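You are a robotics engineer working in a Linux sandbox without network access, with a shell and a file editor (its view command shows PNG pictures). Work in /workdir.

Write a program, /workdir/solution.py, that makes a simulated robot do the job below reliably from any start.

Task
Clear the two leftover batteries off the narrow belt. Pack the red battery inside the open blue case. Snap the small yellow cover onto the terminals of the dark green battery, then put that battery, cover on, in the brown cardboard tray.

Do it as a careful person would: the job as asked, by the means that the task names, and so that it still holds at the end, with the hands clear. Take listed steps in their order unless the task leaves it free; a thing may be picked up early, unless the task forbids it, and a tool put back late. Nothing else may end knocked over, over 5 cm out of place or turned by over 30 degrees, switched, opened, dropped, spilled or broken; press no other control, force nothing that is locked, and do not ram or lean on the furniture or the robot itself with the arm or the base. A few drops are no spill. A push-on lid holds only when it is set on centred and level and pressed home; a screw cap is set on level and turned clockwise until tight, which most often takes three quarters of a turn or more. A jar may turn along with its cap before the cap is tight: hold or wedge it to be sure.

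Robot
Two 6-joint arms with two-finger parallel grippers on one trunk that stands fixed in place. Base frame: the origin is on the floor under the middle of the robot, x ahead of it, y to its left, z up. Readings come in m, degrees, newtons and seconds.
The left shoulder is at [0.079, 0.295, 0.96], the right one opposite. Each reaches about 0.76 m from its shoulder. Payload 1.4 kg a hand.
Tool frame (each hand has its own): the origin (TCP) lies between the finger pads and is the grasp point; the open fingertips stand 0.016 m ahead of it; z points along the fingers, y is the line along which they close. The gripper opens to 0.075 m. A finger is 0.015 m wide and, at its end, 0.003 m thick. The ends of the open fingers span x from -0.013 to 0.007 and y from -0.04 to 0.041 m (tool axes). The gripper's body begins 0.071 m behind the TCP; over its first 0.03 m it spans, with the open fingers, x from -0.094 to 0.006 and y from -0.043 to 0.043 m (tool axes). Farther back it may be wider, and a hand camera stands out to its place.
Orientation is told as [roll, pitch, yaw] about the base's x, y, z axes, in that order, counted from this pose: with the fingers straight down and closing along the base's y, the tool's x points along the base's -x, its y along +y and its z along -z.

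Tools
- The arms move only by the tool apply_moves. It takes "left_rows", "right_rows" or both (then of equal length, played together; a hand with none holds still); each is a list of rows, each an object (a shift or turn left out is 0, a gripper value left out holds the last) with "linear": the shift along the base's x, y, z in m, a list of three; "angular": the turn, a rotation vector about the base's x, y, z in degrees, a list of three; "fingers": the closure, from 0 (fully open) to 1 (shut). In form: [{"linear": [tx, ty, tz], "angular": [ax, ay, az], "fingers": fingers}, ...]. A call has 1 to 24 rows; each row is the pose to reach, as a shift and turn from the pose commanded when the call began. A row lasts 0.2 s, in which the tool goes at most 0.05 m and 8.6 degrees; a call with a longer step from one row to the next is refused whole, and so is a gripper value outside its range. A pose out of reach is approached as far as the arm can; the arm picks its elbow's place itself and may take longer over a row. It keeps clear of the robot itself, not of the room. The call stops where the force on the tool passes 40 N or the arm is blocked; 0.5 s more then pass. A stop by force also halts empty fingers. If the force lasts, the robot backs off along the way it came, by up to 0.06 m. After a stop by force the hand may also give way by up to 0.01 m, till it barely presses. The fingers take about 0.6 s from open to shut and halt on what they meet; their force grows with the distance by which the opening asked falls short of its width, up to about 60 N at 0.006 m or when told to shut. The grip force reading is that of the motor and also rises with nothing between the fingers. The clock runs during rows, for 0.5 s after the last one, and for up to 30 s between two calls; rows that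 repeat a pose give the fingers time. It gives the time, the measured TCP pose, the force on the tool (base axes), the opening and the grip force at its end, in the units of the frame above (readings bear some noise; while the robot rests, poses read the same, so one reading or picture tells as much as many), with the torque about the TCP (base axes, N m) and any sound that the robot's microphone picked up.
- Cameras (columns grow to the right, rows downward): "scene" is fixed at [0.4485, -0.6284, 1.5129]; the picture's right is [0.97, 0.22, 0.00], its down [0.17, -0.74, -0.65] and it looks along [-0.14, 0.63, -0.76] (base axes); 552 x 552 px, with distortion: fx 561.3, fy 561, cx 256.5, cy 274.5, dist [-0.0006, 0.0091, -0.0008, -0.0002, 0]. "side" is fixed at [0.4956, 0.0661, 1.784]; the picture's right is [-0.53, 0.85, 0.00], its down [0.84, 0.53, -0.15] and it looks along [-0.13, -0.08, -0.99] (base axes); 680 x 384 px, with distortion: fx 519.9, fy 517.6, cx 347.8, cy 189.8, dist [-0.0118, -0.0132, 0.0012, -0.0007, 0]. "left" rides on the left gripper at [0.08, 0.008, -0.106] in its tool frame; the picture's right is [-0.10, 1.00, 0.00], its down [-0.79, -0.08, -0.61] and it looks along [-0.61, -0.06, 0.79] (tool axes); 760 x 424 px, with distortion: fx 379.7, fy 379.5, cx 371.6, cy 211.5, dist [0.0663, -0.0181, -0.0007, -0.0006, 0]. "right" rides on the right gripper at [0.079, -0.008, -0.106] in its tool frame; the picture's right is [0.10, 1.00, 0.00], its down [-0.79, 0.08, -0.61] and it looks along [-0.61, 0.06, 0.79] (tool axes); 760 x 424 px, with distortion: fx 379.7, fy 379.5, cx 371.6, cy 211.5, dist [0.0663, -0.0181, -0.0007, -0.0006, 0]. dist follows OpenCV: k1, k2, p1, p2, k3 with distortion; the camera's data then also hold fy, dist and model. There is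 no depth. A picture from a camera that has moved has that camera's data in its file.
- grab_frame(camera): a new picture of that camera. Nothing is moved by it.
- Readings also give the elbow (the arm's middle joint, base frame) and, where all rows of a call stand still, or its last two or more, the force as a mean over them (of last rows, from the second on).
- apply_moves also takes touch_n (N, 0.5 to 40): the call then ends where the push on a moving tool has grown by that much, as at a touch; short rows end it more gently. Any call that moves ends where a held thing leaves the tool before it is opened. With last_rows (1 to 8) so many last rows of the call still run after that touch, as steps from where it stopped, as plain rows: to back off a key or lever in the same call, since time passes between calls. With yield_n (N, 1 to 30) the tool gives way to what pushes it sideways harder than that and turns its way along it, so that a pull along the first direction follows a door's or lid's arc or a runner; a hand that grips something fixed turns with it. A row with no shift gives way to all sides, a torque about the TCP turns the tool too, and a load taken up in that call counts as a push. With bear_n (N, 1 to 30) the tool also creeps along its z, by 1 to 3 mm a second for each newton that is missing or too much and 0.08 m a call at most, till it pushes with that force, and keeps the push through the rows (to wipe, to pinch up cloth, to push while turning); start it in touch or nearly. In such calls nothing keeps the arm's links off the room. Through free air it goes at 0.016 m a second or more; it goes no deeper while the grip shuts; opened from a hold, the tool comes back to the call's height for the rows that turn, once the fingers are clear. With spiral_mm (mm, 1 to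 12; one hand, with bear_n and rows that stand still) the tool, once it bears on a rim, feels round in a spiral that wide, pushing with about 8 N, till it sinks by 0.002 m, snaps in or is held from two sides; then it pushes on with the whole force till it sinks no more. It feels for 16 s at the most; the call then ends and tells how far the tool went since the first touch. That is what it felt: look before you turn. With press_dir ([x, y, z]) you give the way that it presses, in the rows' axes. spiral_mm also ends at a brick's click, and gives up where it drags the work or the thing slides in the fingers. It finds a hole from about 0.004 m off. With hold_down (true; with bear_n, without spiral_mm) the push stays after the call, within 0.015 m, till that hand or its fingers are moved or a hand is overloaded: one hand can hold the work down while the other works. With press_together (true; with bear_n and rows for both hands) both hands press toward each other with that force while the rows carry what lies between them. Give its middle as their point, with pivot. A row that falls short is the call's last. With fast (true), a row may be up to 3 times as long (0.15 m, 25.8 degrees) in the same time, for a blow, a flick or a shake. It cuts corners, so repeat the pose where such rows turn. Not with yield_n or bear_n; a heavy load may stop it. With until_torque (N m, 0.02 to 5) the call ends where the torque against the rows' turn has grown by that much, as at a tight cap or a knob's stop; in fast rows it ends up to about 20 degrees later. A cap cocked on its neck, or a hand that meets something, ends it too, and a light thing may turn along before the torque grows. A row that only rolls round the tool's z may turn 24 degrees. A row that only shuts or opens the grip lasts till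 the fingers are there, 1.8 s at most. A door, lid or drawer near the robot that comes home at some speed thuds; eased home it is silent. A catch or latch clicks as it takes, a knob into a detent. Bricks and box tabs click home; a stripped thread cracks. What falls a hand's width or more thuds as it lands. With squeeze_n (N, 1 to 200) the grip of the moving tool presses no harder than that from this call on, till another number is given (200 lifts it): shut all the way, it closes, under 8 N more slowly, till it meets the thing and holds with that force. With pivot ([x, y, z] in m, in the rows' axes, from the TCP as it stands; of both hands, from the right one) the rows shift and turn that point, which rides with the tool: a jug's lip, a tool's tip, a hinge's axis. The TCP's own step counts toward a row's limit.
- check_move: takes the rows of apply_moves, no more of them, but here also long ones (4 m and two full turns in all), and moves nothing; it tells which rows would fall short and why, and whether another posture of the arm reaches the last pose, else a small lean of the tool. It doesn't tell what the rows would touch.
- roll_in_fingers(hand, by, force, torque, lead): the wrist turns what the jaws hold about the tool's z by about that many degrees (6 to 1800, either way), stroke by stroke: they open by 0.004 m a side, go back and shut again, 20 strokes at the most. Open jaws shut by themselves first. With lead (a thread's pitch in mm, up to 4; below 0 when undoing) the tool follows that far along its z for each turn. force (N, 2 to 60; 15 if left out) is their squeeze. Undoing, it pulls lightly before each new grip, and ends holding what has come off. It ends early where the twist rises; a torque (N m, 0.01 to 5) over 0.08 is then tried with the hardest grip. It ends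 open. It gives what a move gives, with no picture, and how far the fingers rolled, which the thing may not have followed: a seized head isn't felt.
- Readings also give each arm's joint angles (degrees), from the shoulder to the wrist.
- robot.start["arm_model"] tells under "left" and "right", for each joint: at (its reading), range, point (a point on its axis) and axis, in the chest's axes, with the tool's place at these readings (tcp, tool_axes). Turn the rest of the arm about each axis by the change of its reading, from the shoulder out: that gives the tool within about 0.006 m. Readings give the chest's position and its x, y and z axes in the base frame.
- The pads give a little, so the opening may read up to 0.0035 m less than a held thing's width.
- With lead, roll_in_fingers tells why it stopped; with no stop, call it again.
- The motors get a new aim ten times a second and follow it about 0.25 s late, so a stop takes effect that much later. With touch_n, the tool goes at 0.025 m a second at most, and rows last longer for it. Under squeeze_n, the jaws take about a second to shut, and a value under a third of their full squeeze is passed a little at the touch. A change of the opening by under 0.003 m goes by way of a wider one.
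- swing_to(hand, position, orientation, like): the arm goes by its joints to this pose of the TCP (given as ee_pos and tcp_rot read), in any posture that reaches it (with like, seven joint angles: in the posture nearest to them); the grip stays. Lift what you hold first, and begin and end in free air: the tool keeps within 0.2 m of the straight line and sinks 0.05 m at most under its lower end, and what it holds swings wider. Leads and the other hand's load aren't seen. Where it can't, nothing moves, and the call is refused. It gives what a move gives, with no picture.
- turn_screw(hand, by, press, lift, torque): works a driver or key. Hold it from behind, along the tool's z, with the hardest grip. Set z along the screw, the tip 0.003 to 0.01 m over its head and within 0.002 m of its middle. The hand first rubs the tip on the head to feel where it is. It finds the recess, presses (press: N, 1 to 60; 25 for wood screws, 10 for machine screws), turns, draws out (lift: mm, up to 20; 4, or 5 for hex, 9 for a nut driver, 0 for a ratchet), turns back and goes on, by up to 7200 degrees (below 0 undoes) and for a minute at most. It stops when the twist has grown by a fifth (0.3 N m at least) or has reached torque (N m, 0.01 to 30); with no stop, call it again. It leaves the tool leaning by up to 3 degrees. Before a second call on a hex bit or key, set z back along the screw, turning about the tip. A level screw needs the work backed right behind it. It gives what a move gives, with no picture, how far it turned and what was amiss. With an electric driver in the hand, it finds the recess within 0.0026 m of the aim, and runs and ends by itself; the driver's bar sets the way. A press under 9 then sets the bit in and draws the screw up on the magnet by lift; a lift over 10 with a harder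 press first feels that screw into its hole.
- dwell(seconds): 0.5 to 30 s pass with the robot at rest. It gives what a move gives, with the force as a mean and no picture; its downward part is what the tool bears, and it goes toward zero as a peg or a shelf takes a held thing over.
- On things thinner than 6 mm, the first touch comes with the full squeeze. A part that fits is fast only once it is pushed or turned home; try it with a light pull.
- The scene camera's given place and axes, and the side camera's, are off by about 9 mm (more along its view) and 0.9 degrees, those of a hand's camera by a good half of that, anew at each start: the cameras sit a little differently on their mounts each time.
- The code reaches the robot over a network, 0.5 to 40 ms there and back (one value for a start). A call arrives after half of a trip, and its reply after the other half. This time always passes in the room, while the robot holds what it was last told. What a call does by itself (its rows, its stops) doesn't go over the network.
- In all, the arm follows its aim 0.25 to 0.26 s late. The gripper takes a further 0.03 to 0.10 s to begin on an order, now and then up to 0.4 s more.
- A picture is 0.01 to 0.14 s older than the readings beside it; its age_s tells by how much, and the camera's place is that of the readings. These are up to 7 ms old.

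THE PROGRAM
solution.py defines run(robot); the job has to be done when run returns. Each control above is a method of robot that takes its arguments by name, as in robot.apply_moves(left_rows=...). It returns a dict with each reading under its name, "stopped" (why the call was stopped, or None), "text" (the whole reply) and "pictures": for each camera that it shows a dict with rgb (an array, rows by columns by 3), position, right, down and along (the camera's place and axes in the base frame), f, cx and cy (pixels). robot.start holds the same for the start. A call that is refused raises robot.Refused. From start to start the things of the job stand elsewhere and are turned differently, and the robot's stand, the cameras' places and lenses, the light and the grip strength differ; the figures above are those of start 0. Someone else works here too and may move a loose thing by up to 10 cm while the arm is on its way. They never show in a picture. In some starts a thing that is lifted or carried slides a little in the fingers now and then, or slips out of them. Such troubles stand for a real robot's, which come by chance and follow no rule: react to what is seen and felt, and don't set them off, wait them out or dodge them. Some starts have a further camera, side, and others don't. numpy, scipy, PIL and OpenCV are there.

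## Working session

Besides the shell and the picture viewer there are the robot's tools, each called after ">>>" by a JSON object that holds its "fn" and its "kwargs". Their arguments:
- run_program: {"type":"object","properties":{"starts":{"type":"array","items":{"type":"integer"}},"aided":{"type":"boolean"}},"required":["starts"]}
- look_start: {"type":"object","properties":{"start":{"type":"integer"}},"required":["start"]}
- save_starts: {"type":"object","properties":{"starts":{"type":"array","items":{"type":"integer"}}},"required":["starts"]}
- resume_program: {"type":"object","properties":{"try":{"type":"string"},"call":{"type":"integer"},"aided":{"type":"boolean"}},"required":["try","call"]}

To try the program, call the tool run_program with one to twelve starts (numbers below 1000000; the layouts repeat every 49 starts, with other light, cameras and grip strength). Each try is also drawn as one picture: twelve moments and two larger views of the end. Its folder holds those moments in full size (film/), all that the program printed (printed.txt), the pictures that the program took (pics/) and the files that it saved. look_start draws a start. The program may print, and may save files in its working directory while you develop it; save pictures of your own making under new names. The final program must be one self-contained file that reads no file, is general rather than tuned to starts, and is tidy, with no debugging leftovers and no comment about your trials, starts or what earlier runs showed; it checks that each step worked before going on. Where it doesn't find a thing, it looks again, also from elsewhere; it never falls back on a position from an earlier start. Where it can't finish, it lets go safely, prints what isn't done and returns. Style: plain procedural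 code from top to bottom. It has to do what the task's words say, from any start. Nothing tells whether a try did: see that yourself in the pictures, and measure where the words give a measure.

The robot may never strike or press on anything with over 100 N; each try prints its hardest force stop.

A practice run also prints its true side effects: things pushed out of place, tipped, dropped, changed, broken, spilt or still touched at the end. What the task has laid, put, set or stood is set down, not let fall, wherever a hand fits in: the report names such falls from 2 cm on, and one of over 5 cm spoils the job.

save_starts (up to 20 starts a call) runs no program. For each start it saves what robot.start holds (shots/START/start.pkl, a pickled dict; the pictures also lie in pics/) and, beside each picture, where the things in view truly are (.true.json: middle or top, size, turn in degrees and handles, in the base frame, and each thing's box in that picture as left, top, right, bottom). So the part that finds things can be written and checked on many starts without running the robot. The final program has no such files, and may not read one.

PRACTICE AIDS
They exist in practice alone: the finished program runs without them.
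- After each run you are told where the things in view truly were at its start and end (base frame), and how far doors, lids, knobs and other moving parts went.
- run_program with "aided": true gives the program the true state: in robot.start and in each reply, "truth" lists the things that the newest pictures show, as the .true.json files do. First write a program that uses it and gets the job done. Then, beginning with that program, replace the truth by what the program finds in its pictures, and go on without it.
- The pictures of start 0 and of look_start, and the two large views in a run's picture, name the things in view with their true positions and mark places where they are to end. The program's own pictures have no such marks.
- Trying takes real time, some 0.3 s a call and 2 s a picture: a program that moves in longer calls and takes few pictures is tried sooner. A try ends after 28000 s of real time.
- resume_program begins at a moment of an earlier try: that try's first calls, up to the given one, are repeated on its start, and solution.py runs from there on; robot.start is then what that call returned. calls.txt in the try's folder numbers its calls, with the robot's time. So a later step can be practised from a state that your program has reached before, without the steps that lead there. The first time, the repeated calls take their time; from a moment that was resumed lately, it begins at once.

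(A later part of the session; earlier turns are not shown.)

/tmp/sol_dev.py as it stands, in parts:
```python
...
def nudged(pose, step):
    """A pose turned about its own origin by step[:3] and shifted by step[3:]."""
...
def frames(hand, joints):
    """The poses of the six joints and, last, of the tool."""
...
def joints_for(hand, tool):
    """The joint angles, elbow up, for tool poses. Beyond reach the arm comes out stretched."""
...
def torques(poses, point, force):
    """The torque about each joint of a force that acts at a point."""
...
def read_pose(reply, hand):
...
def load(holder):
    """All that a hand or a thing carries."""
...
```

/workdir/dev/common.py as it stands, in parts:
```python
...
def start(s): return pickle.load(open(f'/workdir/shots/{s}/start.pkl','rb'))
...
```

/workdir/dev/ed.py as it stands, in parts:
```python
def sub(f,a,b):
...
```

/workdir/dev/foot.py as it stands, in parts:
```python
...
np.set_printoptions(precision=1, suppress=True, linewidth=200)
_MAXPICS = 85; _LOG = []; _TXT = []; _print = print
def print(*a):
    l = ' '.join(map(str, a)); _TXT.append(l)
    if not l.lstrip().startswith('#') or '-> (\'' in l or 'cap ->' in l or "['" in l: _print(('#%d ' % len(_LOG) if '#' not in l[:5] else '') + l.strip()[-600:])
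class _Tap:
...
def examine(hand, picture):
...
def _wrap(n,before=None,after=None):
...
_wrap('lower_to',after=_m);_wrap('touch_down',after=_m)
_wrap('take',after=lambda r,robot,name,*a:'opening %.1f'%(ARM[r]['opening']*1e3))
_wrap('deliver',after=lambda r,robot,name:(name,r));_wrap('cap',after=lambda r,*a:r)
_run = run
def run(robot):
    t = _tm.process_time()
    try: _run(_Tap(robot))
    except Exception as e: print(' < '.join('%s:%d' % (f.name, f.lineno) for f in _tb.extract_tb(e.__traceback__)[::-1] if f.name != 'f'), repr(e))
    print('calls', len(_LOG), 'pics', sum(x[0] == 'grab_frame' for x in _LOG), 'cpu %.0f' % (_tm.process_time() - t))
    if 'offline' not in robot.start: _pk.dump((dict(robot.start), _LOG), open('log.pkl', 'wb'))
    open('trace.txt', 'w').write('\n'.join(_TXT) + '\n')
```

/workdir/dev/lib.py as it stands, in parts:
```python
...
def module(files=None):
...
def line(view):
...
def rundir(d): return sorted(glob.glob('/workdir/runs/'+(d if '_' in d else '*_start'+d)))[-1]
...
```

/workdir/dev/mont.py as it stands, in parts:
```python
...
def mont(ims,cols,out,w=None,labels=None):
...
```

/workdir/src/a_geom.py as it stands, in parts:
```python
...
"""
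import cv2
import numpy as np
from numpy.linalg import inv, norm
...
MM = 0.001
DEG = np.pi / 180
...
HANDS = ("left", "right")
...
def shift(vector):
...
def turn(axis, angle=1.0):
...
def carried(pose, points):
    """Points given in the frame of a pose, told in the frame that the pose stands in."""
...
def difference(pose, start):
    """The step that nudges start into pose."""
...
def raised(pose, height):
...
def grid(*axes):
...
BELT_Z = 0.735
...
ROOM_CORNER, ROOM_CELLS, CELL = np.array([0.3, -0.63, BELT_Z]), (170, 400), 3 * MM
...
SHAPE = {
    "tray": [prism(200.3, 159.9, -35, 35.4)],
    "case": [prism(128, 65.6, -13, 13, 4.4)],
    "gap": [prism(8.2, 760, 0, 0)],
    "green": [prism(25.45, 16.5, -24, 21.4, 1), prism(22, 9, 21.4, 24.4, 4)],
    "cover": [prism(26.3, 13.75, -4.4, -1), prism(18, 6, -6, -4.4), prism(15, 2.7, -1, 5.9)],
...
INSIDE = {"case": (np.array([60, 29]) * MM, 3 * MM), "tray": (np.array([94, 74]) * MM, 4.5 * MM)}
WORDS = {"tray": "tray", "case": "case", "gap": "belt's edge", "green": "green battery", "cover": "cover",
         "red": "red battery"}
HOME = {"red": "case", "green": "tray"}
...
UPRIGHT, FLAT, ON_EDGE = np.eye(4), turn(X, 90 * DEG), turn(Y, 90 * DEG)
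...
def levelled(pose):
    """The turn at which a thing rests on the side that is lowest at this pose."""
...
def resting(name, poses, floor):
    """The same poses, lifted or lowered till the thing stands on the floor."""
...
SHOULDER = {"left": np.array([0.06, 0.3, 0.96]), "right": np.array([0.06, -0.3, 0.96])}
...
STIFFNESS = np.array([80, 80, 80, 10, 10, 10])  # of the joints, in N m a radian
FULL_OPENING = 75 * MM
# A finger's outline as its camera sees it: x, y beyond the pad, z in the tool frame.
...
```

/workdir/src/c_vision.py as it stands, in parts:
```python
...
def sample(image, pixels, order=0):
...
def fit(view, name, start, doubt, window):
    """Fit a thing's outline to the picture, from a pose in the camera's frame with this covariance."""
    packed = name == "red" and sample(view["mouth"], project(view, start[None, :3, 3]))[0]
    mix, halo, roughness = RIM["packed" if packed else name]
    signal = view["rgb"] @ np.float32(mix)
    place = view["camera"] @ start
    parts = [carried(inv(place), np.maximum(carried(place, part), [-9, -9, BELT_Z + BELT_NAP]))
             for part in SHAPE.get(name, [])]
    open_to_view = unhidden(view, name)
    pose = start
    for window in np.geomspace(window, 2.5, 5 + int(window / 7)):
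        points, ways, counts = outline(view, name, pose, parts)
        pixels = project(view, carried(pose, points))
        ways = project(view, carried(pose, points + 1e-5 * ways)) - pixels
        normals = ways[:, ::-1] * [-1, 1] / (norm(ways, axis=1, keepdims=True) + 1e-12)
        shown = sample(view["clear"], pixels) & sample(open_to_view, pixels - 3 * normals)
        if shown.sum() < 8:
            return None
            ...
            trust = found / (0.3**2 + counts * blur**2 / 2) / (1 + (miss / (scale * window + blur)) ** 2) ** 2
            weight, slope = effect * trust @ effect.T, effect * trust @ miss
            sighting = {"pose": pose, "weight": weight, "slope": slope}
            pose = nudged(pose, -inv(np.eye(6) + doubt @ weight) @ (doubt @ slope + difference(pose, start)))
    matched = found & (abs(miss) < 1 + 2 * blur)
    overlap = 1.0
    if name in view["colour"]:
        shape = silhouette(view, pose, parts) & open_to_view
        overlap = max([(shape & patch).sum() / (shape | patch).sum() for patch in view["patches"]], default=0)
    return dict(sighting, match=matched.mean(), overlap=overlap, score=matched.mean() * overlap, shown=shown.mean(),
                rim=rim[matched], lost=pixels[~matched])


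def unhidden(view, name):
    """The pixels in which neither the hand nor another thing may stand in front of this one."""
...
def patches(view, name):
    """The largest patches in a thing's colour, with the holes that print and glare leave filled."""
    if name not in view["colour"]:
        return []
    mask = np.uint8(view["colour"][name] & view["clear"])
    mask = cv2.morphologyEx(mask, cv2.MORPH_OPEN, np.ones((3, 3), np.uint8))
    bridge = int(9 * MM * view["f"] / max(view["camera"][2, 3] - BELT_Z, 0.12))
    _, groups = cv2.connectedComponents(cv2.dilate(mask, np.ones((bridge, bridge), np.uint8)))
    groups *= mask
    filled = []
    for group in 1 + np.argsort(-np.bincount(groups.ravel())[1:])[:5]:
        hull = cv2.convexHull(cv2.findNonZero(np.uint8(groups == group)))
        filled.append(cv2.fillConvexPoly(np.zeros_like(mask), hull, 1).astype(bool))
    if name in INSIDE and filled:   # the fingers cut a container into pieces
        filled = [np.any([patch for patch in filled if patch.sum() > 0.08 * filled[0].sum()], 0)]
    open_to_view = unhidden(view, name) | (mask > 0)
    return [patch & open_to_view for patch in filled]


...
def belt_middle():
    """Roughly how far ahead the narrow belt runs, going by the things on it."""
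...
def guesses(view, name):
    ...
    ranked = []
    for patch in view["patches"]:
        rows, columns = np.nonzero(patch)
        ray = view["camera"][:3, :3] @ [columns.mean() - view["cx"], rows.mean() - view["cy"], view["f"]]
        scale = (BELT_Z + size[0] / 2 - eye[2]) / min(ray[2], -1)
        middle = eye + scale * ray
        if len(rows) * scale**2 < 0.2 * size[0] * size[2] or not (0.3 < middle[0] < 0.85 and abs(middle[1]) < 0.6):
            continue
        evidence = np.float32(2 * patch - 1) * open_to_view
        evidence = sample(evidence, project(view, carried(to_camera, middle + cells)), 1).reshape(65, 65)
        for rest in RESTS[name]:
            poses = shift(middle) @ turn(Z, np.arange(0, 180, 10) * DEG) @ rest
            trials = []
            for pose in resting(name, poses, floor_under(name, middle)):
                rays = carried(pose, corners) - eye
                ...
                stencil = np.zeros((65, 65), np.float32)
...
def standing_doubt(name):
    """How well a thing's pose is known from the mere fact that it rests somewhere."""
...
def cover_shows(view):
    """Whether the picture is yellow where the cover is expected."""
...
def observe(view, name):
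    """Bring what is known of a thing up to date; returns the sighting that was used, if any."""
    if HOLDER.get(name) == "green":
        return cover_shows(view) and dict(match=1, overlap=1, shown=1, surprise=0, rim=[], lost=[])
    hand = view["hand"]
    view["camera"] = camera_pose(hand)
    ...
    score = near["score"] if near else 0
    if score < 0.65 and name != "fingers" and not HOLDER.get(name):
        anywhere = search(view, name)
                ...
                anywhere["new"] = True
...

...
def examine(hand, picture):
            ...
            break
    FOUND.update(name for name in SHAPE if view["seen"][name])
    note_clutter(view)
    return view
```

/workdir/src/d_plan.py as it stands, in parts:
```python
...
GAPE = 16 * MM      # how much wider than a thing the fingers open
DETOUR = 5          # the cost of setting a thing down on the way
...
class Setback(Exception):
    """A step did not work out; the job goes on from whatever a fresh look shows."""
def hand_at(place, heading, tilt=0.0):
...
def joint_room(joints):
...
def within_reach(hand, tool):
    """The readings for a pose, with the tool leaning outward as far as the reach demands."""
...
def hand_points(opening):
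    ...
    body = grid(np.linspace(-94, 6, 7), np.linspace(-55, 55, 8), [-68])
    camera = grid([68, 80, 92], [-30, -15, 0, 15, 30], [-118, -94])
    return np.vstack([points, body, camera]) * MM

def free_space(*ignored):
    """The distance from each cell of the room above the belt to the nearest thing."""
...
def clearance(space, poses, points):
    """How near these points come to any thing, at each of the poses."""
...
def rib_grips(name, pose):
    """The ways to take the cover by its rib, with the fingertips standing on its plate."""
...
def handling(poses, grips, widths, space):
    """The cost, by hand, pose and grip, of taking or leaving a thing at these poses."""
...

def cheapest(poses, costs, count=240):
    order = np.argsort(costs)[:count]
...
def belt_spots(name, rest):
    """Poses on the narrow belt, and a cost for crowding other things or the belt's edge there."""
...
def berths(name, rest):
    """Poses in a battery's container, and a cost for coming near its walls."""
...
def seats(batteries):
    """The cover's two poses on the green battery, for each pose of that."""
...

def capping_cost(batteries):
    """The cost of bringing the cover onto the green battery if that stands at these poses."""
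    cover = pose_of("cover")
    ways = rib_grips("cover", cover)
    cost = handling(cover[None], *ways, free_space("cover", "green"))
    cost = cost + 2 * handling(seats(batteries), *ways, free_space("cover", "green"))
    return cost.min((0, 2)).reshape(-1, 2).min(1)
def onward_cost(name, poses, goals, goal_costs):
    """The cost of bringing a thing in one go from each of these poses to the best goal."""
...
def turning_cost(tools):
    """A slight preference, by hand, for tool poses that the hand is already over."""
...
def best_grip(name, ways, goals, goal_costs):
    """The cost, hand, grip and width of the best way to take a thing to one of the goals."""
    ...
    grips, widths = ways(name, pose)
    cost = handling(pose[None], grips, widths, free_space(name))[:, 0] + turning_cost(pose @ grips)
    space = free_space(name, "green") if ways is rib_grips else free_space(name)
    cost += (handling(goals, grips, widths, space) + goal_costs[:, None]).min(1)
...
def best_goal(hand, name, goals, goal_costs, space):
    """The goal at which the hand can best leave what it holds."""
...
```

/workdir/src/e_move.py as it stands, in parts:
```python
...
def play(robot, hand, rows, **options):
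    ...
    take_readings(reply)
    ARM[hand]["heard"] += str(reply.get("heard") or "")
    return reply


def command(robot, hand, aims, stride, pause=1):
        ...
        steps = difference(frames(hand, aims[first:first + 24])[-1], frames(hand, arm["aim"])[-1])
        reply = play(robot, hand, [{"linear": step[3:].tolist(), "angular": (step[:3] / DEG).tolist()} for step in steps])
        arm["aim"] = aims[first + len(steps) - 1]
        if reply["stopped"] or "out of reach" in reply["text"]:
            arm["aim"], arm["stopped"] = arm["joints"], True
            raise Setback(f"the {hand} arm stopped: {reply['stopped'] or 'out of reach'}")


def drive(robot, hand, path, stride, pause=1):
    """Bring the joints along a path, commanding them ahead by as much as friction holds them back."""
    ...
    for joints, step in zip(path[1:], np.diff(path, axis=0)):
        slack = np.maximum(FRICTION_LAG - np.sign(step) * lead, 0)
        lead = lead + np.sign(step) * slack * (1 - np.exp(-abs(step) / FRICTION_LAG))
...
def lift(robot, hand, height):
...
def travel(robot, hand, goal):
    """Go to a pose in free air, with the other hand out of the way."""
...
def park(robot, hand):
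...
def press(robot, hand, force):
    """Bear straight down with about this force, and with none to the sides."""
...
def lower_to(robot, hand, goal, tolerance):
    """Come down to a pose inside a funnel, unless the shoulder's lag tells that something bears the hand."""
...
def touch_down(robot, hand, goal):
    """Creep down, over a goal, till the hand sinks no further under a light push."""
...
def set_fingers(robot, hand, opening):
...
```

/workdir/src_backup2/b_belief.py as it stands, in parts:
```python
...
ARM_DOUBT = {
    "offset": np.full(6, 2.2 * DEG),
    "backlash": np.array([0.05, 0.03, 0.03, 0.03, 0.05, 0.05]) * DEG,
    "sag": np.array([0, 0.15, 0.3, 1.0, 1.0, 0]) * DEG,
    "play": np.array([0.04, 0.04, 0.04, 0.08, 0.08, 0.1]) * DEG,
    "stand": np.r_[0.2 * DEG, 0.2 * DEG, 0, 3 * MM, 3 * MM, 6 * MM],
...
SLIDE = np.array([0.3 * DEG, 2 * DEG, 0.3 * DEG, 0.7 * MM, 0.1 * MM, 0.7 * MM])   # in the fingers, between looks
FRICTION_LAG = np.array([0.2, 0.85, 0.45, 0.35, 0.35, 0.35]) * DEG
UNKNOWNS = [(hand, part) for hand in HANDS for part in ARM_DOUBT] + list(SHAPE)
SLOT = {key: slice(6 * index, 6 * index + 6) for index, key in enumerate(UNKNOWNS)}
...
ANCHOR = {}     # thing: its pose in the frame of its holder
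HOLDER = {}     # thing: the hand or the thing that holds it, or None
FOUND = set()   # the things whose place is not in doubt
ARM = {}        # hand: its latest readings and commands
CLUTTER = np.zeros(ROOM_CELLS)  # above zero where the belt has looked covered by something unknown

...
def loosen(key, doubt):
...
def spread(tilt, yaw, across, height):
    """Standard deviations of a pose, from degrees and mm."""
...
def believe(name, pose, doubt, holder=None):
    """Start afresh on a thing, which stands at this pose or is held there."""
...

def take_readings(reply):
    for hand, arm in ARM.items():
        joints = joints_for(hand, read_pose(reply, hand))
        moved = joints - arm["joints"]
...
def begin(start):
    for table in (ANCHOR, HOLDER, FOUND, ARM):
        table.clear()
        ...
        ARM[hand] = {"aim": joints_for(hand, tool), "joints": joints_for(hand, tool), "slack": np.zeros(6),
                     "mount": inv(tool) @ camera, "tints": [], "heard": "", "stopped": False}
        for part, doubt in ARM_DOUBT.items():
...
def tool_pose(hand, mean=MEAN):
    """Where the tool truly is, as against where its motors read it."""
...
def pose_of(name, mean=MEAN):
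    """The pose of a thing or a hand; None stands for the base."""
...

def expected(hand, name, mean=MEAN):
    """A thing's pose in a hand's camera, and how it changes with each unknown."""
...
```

```bash
cd /workdir/dev; export OMP_NUM_THREADS=1; cat > lag2.py <<'E'
from lib import *
S=module()
np.set_printoptions(precision=2,sign=' ',floatmode='fixed')
for d in [d for p in sys.argv[1:] for d in sorted(glob.glob('/workdir/runs/%s*'%p))]:
    st,L=pickle.load(open(d+'/log.pkl','rb'));D={h:[] for h in S.HANDS}
    for k,(n,kw,r,aim) in enumerate(L,1):
        if n!='apply_moves' or r['stopped']: continue
        h='right' if 'right_rows' in kw else 'left';row=kw[h+'_rows'][-1];step=np.r_[np.radians(row.get('angular',[0,0,0])),row.get('linear',[0,0,0])]
        A=S.nudged(S.frames(h,aim[h])[-1],step);T=S.read_pose(r,h);q=S.joints_for(h,T);P=S.frames(h,q)
        tau=-(S.torques(P,T[:3,3],np.array(r[h+'_ft_force']))+np.array([p[:3,:3]@a@r[h+'_torque'] for p,(_,a) in zip(P,S.LINKS)]))
        D[h].append(np.r_[k,np.degrees(S.joints_for(h,A)-q),np.degrees(tau/S.STIFFNESS),np.degrees(q[2])])
    for h in D:
        a=np.array(D[h]);e=a[:,1:7]-a[:,7:13]
        print(d[-10:],h[0],len(a),'mean',e.mean(0),'sd',e.std(0),st[h+'_tcp_rot'])
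        if d.endswith('013_start1') and h=='right':
            for x in a[:16]: print('   ',int(x[0]),x[1:7],x[7:13],x[13].round())
E
python3 lag2.py 013 012_start3 012_start6 2>/dev/null
```

```text
013_start1 l 114 mean [ 0.00  0.21  0.06  0.89  0.10  0.00] sd [ 0.21  0.70  0.73  4.57  0.57  0.55] [-0.6, 0.0, -0.2]
013_start1 r 30 mean [ 0.06 -0.23  1.53  2.71  0.11  0.17] sd [ 0.21  0.78  0.94  5.24  0.71  0.50] [0.4, 0.0, 0.2]
    2 [-0.38  0.60 -0.13 -0.49 -0.07  0.56] [-0.18 -0.28 -0.99 -6.66 -0.97  0.36] -14.0
    4 [-0.07 -0.72  0.48 -0.43  0.39  0.24] [ 0.06  0.31  0.94  4.98  0.63  0.08] 5.0
    6 [-0.17 -0.63  0.56  0.27  0.25  0.16] [-0.15  0.16  0.57  3.11 -0.59  0.32] 10.0
    154 [ 0.20  0.02  0.87 -0.42 -0.15 -0.57] [-0.04  0.17  0.22  1.11 -0.38 -0.10] -35.0
    156 [ 0.21 -0.42  1.59 -1.07 -0.02 -0.13] [ 0.05 -0.77 -1.40 -9.31  0.26 -1.45] -36.0
    157 [ 0.37 -0.12  1.34 -0.44  0.12 -0.52] [ 0.22  0.39  0.13 -0.85  0.67 -0.47] -36.0
    158 [ 0.44 -0.23  1.47 -0.85  0.14 -0.77] [ 0.10 -0.34 -0.82 -6.12  0.55 -1.38] -36.0
    159 [ 0.32 -0.28  1.33 -0.64  0.28 -0.32] [-0.15  0.35  0.13 -0.61 -0.30 -0.17] -36.0
    161 [ 0.03 -0.31  2.37 -1.57  0.50  0.30] [-0.06  0.34  0.20  0.05 -0.23  0.32] -33.0
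    162 [-0.09  0.21  0.90 -0.35  0.55  0.24] [-0.05  0.58  0.31  0.05  0.04  0.30] -32.0
    163 [-0.14 -0.13  1.14 -0.88  0.67  0.24] [-0.05 -0.61 -1.37 -9.61  0.19 -1.07] -32.0
    164 [ 0.07 -0.46  1.82 -1.26  0.32  0.08] [-0.21 -0.93 -1.56 -9.78 -0.51 -1.07] -33.0
    166 [ 0.08 -0.32  1.56 -0.93  0.29  0.14] [-0.07  0.15 -0.12 -1.89  0.15 -0.34] -33.0
    167 [ 0.05 -0.25  0.75 -0.59  0.06  0.06] [-0.06 -0.69 -1.20 -7.70  0.04 -1.19] -33.0
    168 [ 0.13 -2.26  1.18 -0.61  0.06 -0.00] [-0.18 -0.88 -0.46  0.07 -0.41  0.21] -37.0
    170 [-0.09 -1.97  1.66 -0.98  0.65  0.28] [-0.28  0.55  1.28  8.81 -0.67  0.55] -30.0
013_start7 l 129 mean [ 0.02  0.24 -0.08  0.88  0.10 -0.11] sd [ 0.31  0.66  1.06  4.96  0.86  0.82] [0.7, 0.0, 0.1]
013_start7 r 81 mean [-0.03  0.08  0.37  0.99 -0.09 -0.19] sd [ 0.22  0.68  0.82  4.33  0.65  0.60] [0.4, 0.0, 0.3]
012_start3 l 37 mean [-0.04  0.18  0.05  0.80 -0.00  0.08] sd [ 0.21  0.77  0.65  4.96  0.62  0.55] [0.8, 0.5, 0.1]
012_start3 r 136 mean [ 0.10 -0.01 -0.07 -0.20 -0.01 -0.16] sd [ 0.24  0.77  0.83  5.10  0.75  0.54] [0.5, -0.2, -0.1]
012_start6 l 77 mean [-0.09  0.21  0.16  0.66 -0.21  0.16] sd [ 0.23  0.54  0.73  3.56  0.78  0.53] [-0.3, 0.1, -0.2]
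012_start6 r 42 mean [-0.04  0.23  0.13  0.85  0.35 -0.03] sd [ 0.32  0.65  0.55  3.91  1.56  0.78] [0.0, 0.5, 0.1]
```

```bash
cd /workdir/dev; export OMP_NUM_THREADS=1; python3 - <<'E'
from lib import *
S=module();np.set_printoptions(precision=2,sign=' ',floatmode='fixed')
st,L=pickle.load(open(rundir('013_start1')+'/log.pkl','rb'))
for k in (7,11,15,19,22,25,27,29,30,31,32,33,34,35,37,39,43,50,60,90,120,150,152):
    r=L[k-1][2]
    if 'right_ee_pos' in r: print(k,r['time'],np.degrees(L[k-1][3]['right']-S.joints_for('right',S.read_pose(r,'right'))),r['right_ee_pos'],r['right_ft_force'])
E
grep -n "out of reach" ../runs/*/printed.txt | cut -c1-100 | head
```

```text
7 12.7 [-0.17 -0.61  0.52  0.29  0.25  0.16] [0.2953, -0.3648, 0.9824] [3.2, -0.9, 1.1]
11 19.3 [-0.15 -0.63  0.53  0.22  0.27  0.14] [0.295, -0.3649, 0.9824] [3.0, 0.1, 0.9]
15 24.3 [-0.14 -0.61  0.49  0.24  0.27  0.14] [0.2949, -0.3649, 0.9823] [3.0, 0.5, 0.9]
19 28.6 [-0.13 -0.55  0.37  0.29  0.27  0.12] [0.2946, -0.3649, 0.9821] [2.2, 0.7, 1.1]
22 31.1 [-0.13 -0.53  0.35  0.29  0.27  0.12] [0.2945, -0.3649, 0.9821] [2.1, -0.1, 1.0]
25 33.9 [-0.12 -0.51  0.33  0.29  0.27  0.12] [0.2944, -0.3649, 0.9821] [3.2, -0.1, 0.4]
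27 36.5 [-0.12 -0.51  0.33  0.29  0.27  0.12] [0.2944, -0.3649, 0.9821] [2.1, 0.3, 0.0]
29 39.8 [-0.19 -0.53  0.30  0.36  0.37  0.18] [0.2946, -0.3649, 0.9819] [-0.5, -0.1, 0.1]
30 40.8 [-0.13 -0.55  0.35  0.31  0.27  0.12] [0.2946, -0.3649, 0.982] [0.7, 1.3, 0.7]
31 42.7 [-0.11 -0.55  0.35  0.31  0.27  0.10] [0.2946, -0.365, 0.982] [0.0, 1.0, 0.6]
32 43.7 [-0.11 -0.55  0.35  0.31  0.27  0.10] [0.2946, -0.365, 0.982] [0.9, 0.5, -0.4]
33 44.5 [-0.11 -0.55  0.35  0.31  0.27  0.10] [0.2946, -0.365, 0.982] [0.4, 0.7, 0.4]
34 46.7 [-0.11 -0.55  0.35  0.31  0.27  0.10] [0.2946, -0.365, 0.982] [-0.5, 0.3, -0.2]
35 48.2 [-0.11 -0.55  0.35  0.31  0.27  0.10] [0.2946, -0.365, 0.982] [0.4, 0.8, 0.7]
37 52.1 [-0.11 -0.55  0.35  0.31  0.27  0.10] [0.2946, -0.365, 0.982] [0.3, 0.2, -1.0]
39 54.2 [-0.11 -0.55  0.35  0.31  0.27  0.10] [0.2946, -0.365, 0.982] [0.4, -0.4, 0.0]
43 58.0 [-0.11 -0.55  0.35  0.31  0.27  0.10] [0.2946, -0.365, 0.982] [0.2, 0.4, 0.3]
50 67.5 [-0.11 -0.55  0.35  0.31  0.27  0.10] [0.2946, -0.365, 0.982] [0.4, -0.4, 0.0]
60 76.6 [-0.11 -0.53  0.33  0.31  0.27  0.10] [0.2945, -0.365, 0.982] [-0.3, 1.0, 0.8]
90 113.8 [-0.11 -0.53  0.33  0.31  0.27  0.10] [0.2945, -0.365, 0.982] [0.1, 0.0, 0.4]
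120 143.8 [-0.11 -0.53  0.33  0.31  0.27  0.10] [0.2945, -0.365, 0.982] [-0.3, 0.3, -0.3]
152 181.8 [-0.09 -0.54  0.36  0.29  0.27  0.08] [0.2945, -0.3651, 0.9821] [0.5, 0.8, -0.1]
../runs/005_start0/printed.txt:30:left hand out of reach, approached as far as the arm can: row 1 (r
../runs/005_start0/printed.txt:41:chest axes: [[1.0, 0.0, 0.0], [0.0, 1.0, 0.0], [0.0, 0.0, 1.0]] ['
../runs/005_start22/printed.txt:30:left hand out of reach, approached as far as the arm can: row 1 (
../runs/005_start22/printed.txt:41:chest axes: [[1.0, 0.0, 0.0], [0.0, 1.0, 0.0], [0.0, 0.0, 1.0]] [
../runs/007_start26/printed.txt:43:   #21 ['right hand out of reach, approached as far as the arm ca
../runs/007_start26/printed.txt:57:    raise Setback(f"the {hand} arm fell short: {reply['stopped'] 
../runs/007_start26/printed.txt:58:<run_path>.Setback: the right arm fell short: out of reach
```

```bash
cd /workdir/dev; export OMP_NUM_THREADS=1; cat > lag3.py <<'E'
from lib import *
S=module();D=[]
for d in [d for p in sys.argv[1:] for d in sorted(glob.glob('/workdir/runs/%s*'%p))]:
    st,L=pickle.load(open(d+'/log.pkl','rb'));prev={}
    for k,(n,kw,r,aim) in enumerate(L,1):
        if n!='apply_moves' or r['stopped']: continue
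        h='right' if 'right_rows' in kw else 'left';row=kw[h+'_rows'][-1];step=np.r_[np.radians(row.get('angular',[0,0,0])),row.get('linear',[0,0,0])]
        A=S.nudged(S.frames(h,aim[h])[-1],step);q=S.joints_for(h,S.read_pose(r,h));qa=S.joints_for(h,A)
        if h in prev and abs(qa[2]-aim[h][2])<1e-4 and 'linear' in row and not(d.endswith('013_start1') and h=='right'): D.append(np.degrees(np.r_[qa-prev[h],q-prev[h]]))
        prev[h]=q
D=np.array(D);ims=[]
for j in range(6):
    im=np.full((400,400,3),255,np.uint8);P=lambda x,y:(int(200+x*100),int(200-y*100))
    for t in np.arange(-2,2.1,.5): cv2.line(im,P(t,-2),P(t,2),(220,)*3 if t else (0,)*3);cv2.line(im,P(-2,t),P(2,t),(220,)*3 if t else (0,)*3)
    cv2.line(im,P(-2,-2),P(2,2),(0,200,0))
    for x in D: cv2.circle(im,P(x[j],x[6+j]),2,(0,0,255),-1)
    ims.append(im)
mont(ims,3,'m.png',None,list('123456'))
E
python3 lag3.py 013
```

```text
(no output)
```

View /workdir/dev/m.png

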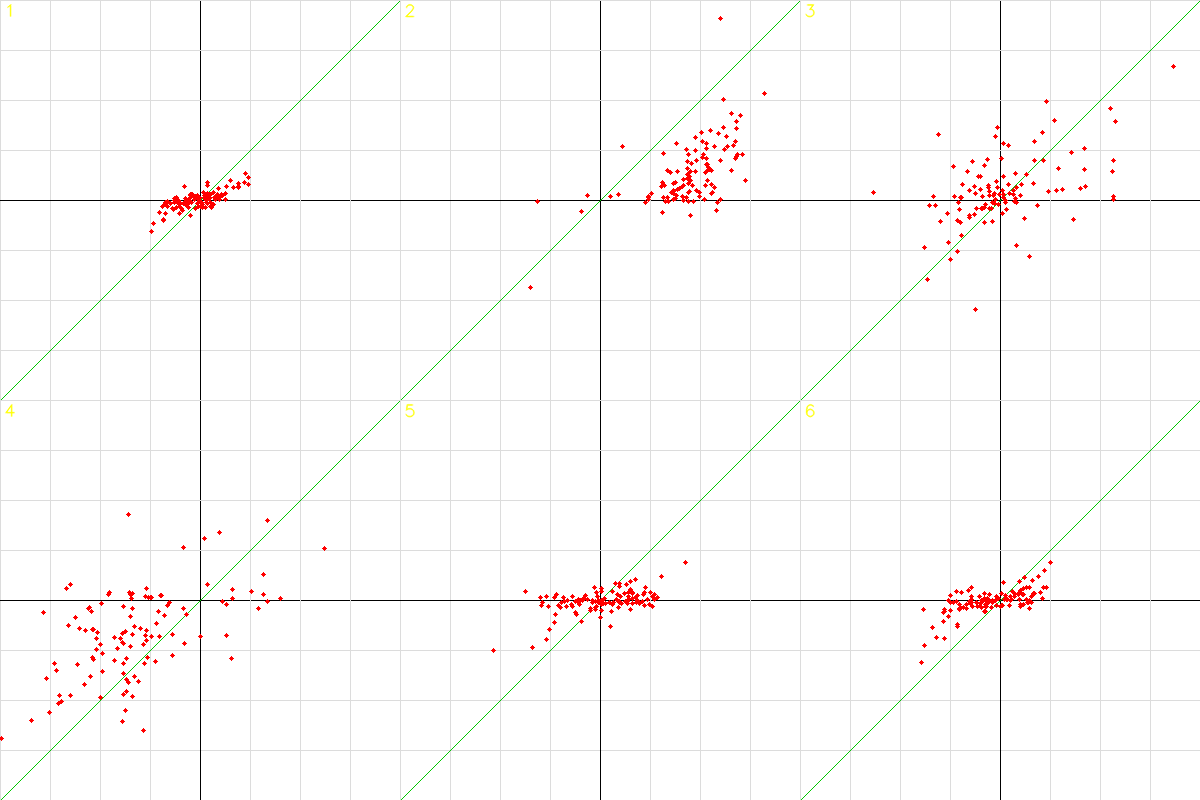

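```bash
cd /workdir/dev; export OMP_NUM_THREADS=1; python3 - <<'E'
from ed import sub
f='b_belief.py'
sub(f,'''FRICTION_LAG = np.array([0.2, 0.85, 0.45, 0.35, 0.35, 0.35]) * DEG
''','')
sub(f,'''CLUTTER = np.zeros(ROOM_CELLS)''','''CLICKS = []     # each "snap" of the cover going on, and each "pop" of its coming off
UPSETS = []     # what has gone against expectation since the last survey
CLUTTER = np.zeros(ROOM_CELLS)''')
sub(f,'for table in (ANCHOR, HOLDER, FOUND, ARM):','for table in (ANCHOR, HOLDER, FOUND, ARM, CLICKS, UPSETS):')
sub(f,'"heard": "", ','')
sub(f,'''def take_readings(reply):
''','''def take_readings(reply):
    CLICKS.extend(re.findall("snap|pop", str(reply.get("heard"))))
''')
sub(f,'''def expected(hand''','''def snapped():
    return CLICKS[-1:] == ["snap"]


def capped():
    return snapped() and HOLDER.get("cover") == "green"


def expected(hand''')
sub('a_geom.py','import cv2\n','import re\n\nimport cv2\n')
sub('a_geom.py','''FULL_OPENING =''','''FRICTION_LAG = np.array([0.2, 0.85, 0.45, 0.25, 0.35, 0.3]) * DEG    # how far a joint trails its command
DROOP = np.array([0, 0.25, 0, 0, 0, 0]) * DEG
FULL_OPENING =''')

f='c_vision.py'
sub(f,'''    if name in INSIDE and filled:   # the fingers cut a container into pieces
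        filled = [np.any([patch for patch in filled if patch.sum() > 0.08 * filled[0].sum()], 0)]
''','')
sub(f,'''        overlap = max([(shape & patch).sum() / (shape | patch).sum() for patch in view["patches"]], default=0)
''','''        touched = np.any([patch for patch in view["patches"] if (shape & patch).sum() > 0.1 * patch.sum()], 0)
        overlap = (shape & touched).sum() / max((shape | touched).sum(), 1)
''')
sub(f,'''    open_to_view = unhidden(view, name)
    ranked = []''','''    votes = np.float32(2 * np.any(view["patches"], 0) - 1) * unhidden(view, name)
    ranked = []''')
sub(f,'''        evidence = np.float32(2 * patch - 1) * open_to_view
        evidence = sample(evidence,''','''        evidence = sample(votes,''')
sub(f,'''    if HOLDER.get(name) == "green":
        return cover_shows(view) and dict(match=1, overlap=1, shown=1, surprise=0, rim=[], lost=[])
''','''    if name == "cover" and capped() and cover_shows(view):
        return dict(match=1, overlap=1, shown=1, surprise=0, rim=[], lost=[])
''')
sub(f,'''    if score < 0.65 and name != "fingers" and not HOLDER.get(name):''','''    if score < 0.65 and name not in ["fingers"] + load(hand):''')
sub(f,'''    FOUND.update(name for name in SHAPE if view["seen"][name])
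''','''    else:
        UPSETS.append("a puzzling picture")
    FOUND.update(name for name in SHAPE if view["seen"][name])
''')

f='d_plan.py'
sub(f,'''def cheapest(''','''def taking_cost(name, ways, space):
    """The cost, by hand and grip, of taking a thing from where it is, with the camera's view of it free."""
    pose = pose_of(name)
    eyes = raised(pose @ ways[0], 20 * MM) @ shift(CAMERA)
    sight = clearance(space, np.eye(4), np.linspace(pose[:3, 3], eyes[:, :3, 3], 60, axis=1))
    return handling(pose[None], *ways, space)[:, 0] + 20 * (sight < 5 * MM)


def cheapest(''')
sub(f,'''def capping_cost(batteries):
    """The cost of bringing the cover onto the green battery if that stands at these poses."""
    cover = pose_of("cover")
    ways = rib_grips("cover", cover)
    cost = handling(cover[None], *ways, free_space("cover", "green"))
''','''def capping_cost(batteries, *gone):
    """The cost of bringing the cover onto the green battery if that stands at these poses."""
    ways = rib_grips("cover", pose_of("cover"))
    cost = taking_cost("cover", ways, free_space("cover", *gone))[:, None]
''')
sub(f,'''    cost = handling(pose[None], grips, widths, free_space(name))[:, 0] + turning_cost(pose @ grips)
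''','''    cost = taking_cost(name, (grips, widths), free_space(name, HOLDER[name])) + turning_cost(pose @ grips)
''')
sub(f,'''    camera = grid([68, 80, 92], [-30, -15, 0, 15, 30], [-118, -94])
''','''    camera = CAMERA / MM + grid([-12, 0, 12], [-30, -15, 0, 15, 30], [-12, 12])
''')
sub('a_geom.py','''FULL_OPENING =''','''CAMERA = np.array([80, 0, -106]) * MM
FULL_OPENING =''')

f='e_move.py'
sub(f,'''    ARM[hand]["heard"] += str(reply.get("heard") or "")
    return reply
''','''    if reply["stopped"] or "out of reach" in reply["text"]:
        for arm in ARM.values() if reply["stopped"] else [ARM[hand]]:
            arm["aim"] = arm["joints"]
        ARM[hand]["stopped"] = True
        raise Setback(reply["stopped"] or f"the {hand} arm fell short")
''')
sub(f,'''        reply = play(robot, hand, [{"linear": step[3:].tolist(), "angular": (step[:3] / DEG).tolist()} for step in steps])
        arm["aim"] = aims[first + len(steps) - 1]
        if reply["stopped"] or "out of reach" in reply["text"]:
            arm["aim"], arm["stopped"] = arm["joints"], True
            raise Setback(f"the {hand} arm stopped: {reply['stopped'] or 'out of reach'}")
''','''        play(robot, hand, [{"linear": step[3:].tolist(), "angular": (step[:3] / DEG).tolist()} for step in steps])
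        arm["aim"] = aims[first + len(steps) - 1]
''')
sub(f,'np.sign(step) * lead, 0)','np.sign(step) * (lead + DROOP), 0)')
E
cat > ../src/f_job.py <<'E'
# ---------------------------------------------------------------- looking about

def look(robot, hand):
    """Take a picture; returns the things that it shows."""
    view = examine(hand, robot.grab_frame(camera=hand)["pictures"][hand])
    return {name for name in SHAPE if view["seen"][name]}


def look_at(robot, point, swing=0.0):
    """Look at a point of the belt, from a side that is swung this far off the arm's direction."""
    hand = max(HANDS, key=lambda hand: len(load(hand)) + SHOULDER[hand][1] * point[1])
    heading = np.arctan2(point[1] - SHOULDER[hand][1], point[0] - SHOULDER[hand][0]) + swing
    place = np.r_[point[:2], BELT_Z + 0.155] - 0.11 * turn(Z, heading)[:3, 0]
    if joint_room(within_reach(hand, hand_at(place, heading))) >= 0:
        travel(robot, hand, hand_at(place, heading))
        if not load(hand):
            set_fingers(robot, hand, FULL_OPENING)
        look(robot, hand)


def survey(robot):
    """Look along the belt with both hands, taking little for granted."""
    FOUND.clear()
    UPSETS.clear()
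    for hand in HANDS:
        loosen((hand, "offset"), ARM_DOUBT["offset"])
    for y in (-0.08, -0.28, 0.26, 0.06):
        look_at(robot, (belt_middle(), y))


def find(robot, *names):
    """Look for things that are not found: first where they were, then all along the belt."""
    for name in names:
        views = [(pose_of(name)[:2, 3], swing) for swing in (0, 50, -50)] if name in ANCHOR else []
        for x, swing in [(0.48, 0), (0.58, 30), (0.42, -30), (0.68, 0)]:
            views += [((x, y), swing) for y in (0.35, 0.2, 0.05, -0.05, -0.2, -0.38)]
        for point, swing in views:
            if name not in FOUND:
                look_at(robot, point, swing * DEG)
        if name not in FOUND:
            raise Setback(f"the {WORDS[name]} is nowhere to be seen")


def check(robot, hand, *names):
    """Look at things that should be right in front of the hand; returns whether they are."""
    FOUND.difference_update(set(names) - look(robot, hand))
    return FOUND.issuperset(names)


def is_over(hand, goal):
    miss = difference(goal, tool_pose(hand))
    return norm(miss[3:5]) < 9 * MM and norm(miss[:3]) < 9 * DEG


def upright(name):
    return pose_of(name)[2, 2] > np.cos(12 * DEG)


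def at_home(name):
    """Whether a battery is known to lie on the floor of its container."""
    if not FOUND.issuperset([name, HOME[name]]) or HOLDER[name]:
        return False
    corners = carried(pose_of(name), np.vstack(SHAPE[name]))
    half, floor = INSIDE[HOME[name]]
    within = abs(carried(inv(pose_of(HOME[name])), corners)[:, :2]) < half + 3 * MM
    return within.all() and corners[:, 2].min() < BELT_Z + floor + 5 * MM


# ---------------------------------------------------------------- taking and leaving

def grasp(robot, name, ways, goals):
    """Take hold of a thing in a way that suits one of its goals; returns the hand."""
    for _ in range(5):
        find(robot, name)
        cost, hand, grip, width = best_grip(name, ways, *goals())
        if cost == np.inf:
            raise Setback(f"no hand gets at the {WORDS[name]}")
        hover = raised(pose_of(name) @ grip, 40 * MM)
        if is_over(hand, hover) and abs(tool_pose(hand)[2, 3] - hover[2, 3]) < 15 * MM:
            break
        travel(robot, hand, hover)
        check(robot, hand, name)
    else:
        raise Setback(f"the {WORDS[name]} is never where it was")
    set_fingers(robot, hand, 9 * MM if ways is rib_grips else width + GAPE)
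    for height in (19 * MM, 10 * MM) if name == "cover" else (26 * MM if upright(name) else 16 * MM, 0):
        lower_to(robot, hand, raised(pose_of(name) @ grip, height), 1.2 * MM + height / 20)
        if not check(robot, hand, name) and height or not is_over(hand, pose_of(name) @ grip):
            raise Setback(f"the {WORDS[name]} has moved")
    if name == "cover":
        lower_to(robot, hand, raised(pose_of(name) @ grip, 8 * MM), MM)
        touch_down(robot, hand, pose_of(name) @ grip)
    set_fingers(robot, hand, 0)
    if not max(width - 4 * MM, 0.8 * MM) < ARM[hand]["opening"] < 1.05 * width + 2 * MM:
        set_fingers(robot, hand, max(width, ARM[hand]["opening"]) + GAPE)
        FOUND.discard(name)
        raise Setback(f"the fingers have missed the {WORDS[name]}")
    held = inv(tool_pose(hand)) @ pose_of(name)
    across = held[:3, :3] @ np.rint(held[1, :3])
    held = nudged(held, np.r_[np.cross(across, Y), -held[1, 3] * Y])
    believe(name, tool_pose(hand) @ held, spread(1, 1, 0.7, 0.7), hand)
    press(robot, hand, 0)
    return hand


def feel_load(hand):
    if ARM[hand]["opening"] < 0.8 * MM:
        raise Setback(f"the {WORDS[load(hand)[0]]} has slipped out")


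def bearing(hand, name, pose):
    """The tool's pose at which the held thing has this one."""
    return pose @ inv(pose_of(name)) @ tool_pose(hand)


def carry(robot, hand, name, goals, landmark):
    """Lift a held thing and bring it over the best of its goals, which may go by a landmark; returns that goal."""
    lift(robot, hand, 22 * MM)
    feel_load(hand)
    look(robot, hand)
    looked = False
    for _ in range(6):
        find(robot, landmark)
        goal = best_goal(hand, name, *goals(), free_space(*{landmark} - set(INSIDE)))
        on_belt = goal[2, 3] < resting(name, goal, BELT_Z + MM)[2, 3]
        height = 20 * MM if on_belt else HOVER[landmark]
        if looked and is_over(hand, bearing(hand, name, goal)):
            return goal
        travel(robot, hand, bearing(hand, name, raised(goal, height)))
        feel_load(hand)
        looked = check(robot, hand, *[] if on_belt else [landmark])
    raise Setback(f"the {WORDS[landmark]} is never where it was")


def put(robot, hand, name, goals, landmark):
    """Set a held thing down at one of its goals, draw back and see where it stands."""
    goal = carry(robot, hand, name, goals, landmark)
    lower_to(robot, hand, bearing(hand, name, raised(goal, 12 * MM)), 2.5 * MM)
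    look(robot, hand)
    lower_to(robot, hand, bearing(hand, name, raised(goal, 5 * MM)), 2 * MM)
    touch_down(robot, hand, bearing(hand, name, goal))
    feel_load(hand)
    if pose_of(name)[2, 3] - goal[2, 3] > 8 * MM:
        raise Setback(f"something is in the way of the {WORDS[name]}")
    press(robot, hand, 0)
    set_fingers(robot, hand, ARM[hand]["opening"] + GAPE)
    believe(name, nudged(goal, difference(pose_of(name), goal) * [0, 0, 1, 1, 1, 0]), spread(1, 3, 2, 0.7))
    lift(robot, hand, 45 * MM)
    check(robot, hand, name, *load(name))


def move(robot, name, goals, landmark):
    """Bring a thing to one of its goals or, where no hand reaches both ends well, a stage nearer."""
    stages = np.zeros((0, 4, 4)), np.zeros(0)
    if best_grip(name, body_grips, *goals())[0] > DETOUR + goals()[1].min() + 1:
        poses, costs = belt_spots(name, levelled(pose_of(name)))
        stages = cheapest(poses, DETOUR + costs + onward_cost(name, poses, *goals()))

    def places():
        return [np.concatenate(pair) for pair in zip(goals(), stages)]
    put(robot, grasp(robot, name, body_grips, places), name, places, landmark)


def snap_on(robot):
    """Take the cover by its rib and press it onto the green battery till it snaps."""
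    def goals():
        return seats(pose_of("green")), np.full(2, 0 if upright("green") else np.inf)

    def seat():
        return min(goals()[0], key=lambda pose: norm(difference(pose, pose_of("cover"))))
    hand = grasp(robot, "cover", rib_grips, goals)
    for _ in range(4):
        if snapped():
            break
        carry(robot, hand, "cover", goals, "green")
        for height in (20 * MM, 10 * MM):
            lower_to(robot, hand, bearing(hand, "cover", raised(seat(), height)), 1.5 * MM)
            if not check(robot, hand, "green") or not is_over(hand, bearing(hand, "cover", seat())):
                break
        else:
            lower_to(robot, hand, bearing(hand, "cover", raised(seat(), 4 * MM)), 0.7 * MM)
            touch_down(robot, hand, bearing(hand, "cover", seat()))
            for force in (4, 8, 0):
                press(robot, hand, force)
            loosen("green", spread(0.5, 3, 2, 0))
    if not snapped():
        raise Setback("the cover does not snap on")
    set_fingers(robot, hand, 32 * MM)
    believe("cover", seat(), spread(2, 3, 0.7, 0.5), "green")
    lift(robot, hand, 25 * MM)
    check(robot, hand, "green", "cover")


# ---------------------------------------------------------------- the job

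def deliver(robot, name):
    """One go at putting a battery in its container."""
    move(robot, name, lambda: berths(name, levelled(pose_of(name))), HOME[name])


def cap(robot, name):
    """One go at capping the battery, or at setting things out for that."""
    here = capping_cost(pose_of(name), HOLDER["cover"])[0] if upright(name) else np.inf
    if here > 3 and not load(name):
        poses, costs = belt_spots(name, UPRIGHT)
        poses, costs = cheapest(poses, costs + capping_cost(poses, name))
        if costs[0] + 2.5 < here:
            costs += np.minimum(onward_cost(name, poses, *berths(name, UPRIGHT)), DETOUR)
            return move(robot, name, lambda: (poses, costs), name)
    snap_on(robot)


def free_hands(robot):
    """Draw back after a setback, and set down on the belt whatever is still held."""
    for hand in HANDS:
        arm = ARM[hand]
        for name in load(hand)[:1]:
            if arm["opening"] < 0.8 * MM:
                believe(name, resting(name, pose_of(name), BELT_Z), standing_doubt(name))
                FOUND.difference_update([name] + load(name))
        if tool_pose(hand)[2, 3] < BELT_Z + 0.11:
            press(robot, hand, 0)
            lift(robot, hand, 10 * MM if load(hand) else 45 * MM)
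        if arm["stopped"]:
            arm["stopped"] = False
            reply = robot.dwell(seconds=0.5)
            take_readings(robot.swing_to(hand=hand, position=reply[hand + "_ee_pos"], orientation=reply[hand + "_tcp_rot"],
                                         like=reply[hand + "_joint angles"]))
            arm["aim"] = joints_for(hand, read_pose(reply, hand))
        for name in load(hand)[:1]:
            put(robot, hand, name, lambda: belt_spots(name, levelled(pose_of(name))), name)


def undone():
    """The steps that are still to do, in their order."""
    steps = [(at_home("red"), deliver, "red", "the red battery is not packed in the case"),
             (capped() and "cover" in FOUND, cap, "green", "the cover is not on the green battery"),
             (at_home("green"), deliver, "green", "the green battery is not in the tray")]
    return [step for done, *step in steps if not done]


def run(robot):
    begin(robot.start)
    for hand in HANDS:
        examine(hand, robot.start["pictures"][hand])
    surveyed, troubled = False, False
    for _ in range(16):
        try:
            if troubled:
                free_hands(robot)
            troubled = False
            if len(UPSETS) > 2 or not surveyed:
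                survey(robot)
                surveyed = True
            find(robot, *SHAPE)
            if not undone():
                break
            step, name, _ = undone()[0]
            step(robot, name)
        except (Setback, robot.Refused) as setback:
            print("Setback:", setback)
            UPSETS.append(setback)
            troubled = True
    if troubled:
        free_hands(robot)
    for hand in HANDS:
        park(robot, hand)
    for _, _, words in undone():
        print("Not done:", words)
E
python3 - <<'E'
from ed import sub
f='/workdir/dev/foot.py'
sub(f,"_wrap('take',","_wrap('grasp',")
sub(f,"_wrap('deliver',after=lambda r,robot,name:(name,r));_wrap('cap',after=lambda r,*a:r)","_wrap('deliver',after=lambda r,robot,name:'%s left %d'%(name,len(undone())));_wrap('cap',after=lambda r,*a:'left %d'%len(undone()));_wrap('survey',after=lambda r,*a:'upsets %d'%len(UPSETS))")
sub(f,"""if not l.lstrip().startswith('#') or '-> (\\'' in l or 'cap ->' in l or "['" in l: _print(""","""if any(w in l for w in ('deliver ->','cap ->','survey ->')): _SUM.append(l.replace(' ->','').replace('deliver ','').replace(' left ',':').replace(' upsets ',':'))
    if not l.lstrip().startswith('#') or "['" in l and 'stopped' not in l and 'heard: snap\\'' not in l: _print(""")
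sub(f,"_TXT = [];","_TXT = []; _SUM = [];")
sub(f,"print('calls',","print(*_SUM, '| calls',")
sub(f,"    print(*_SUM,","    _print(*_SUM,")
E
python3 mk.py foot.py
```

```text
1377 lines
```

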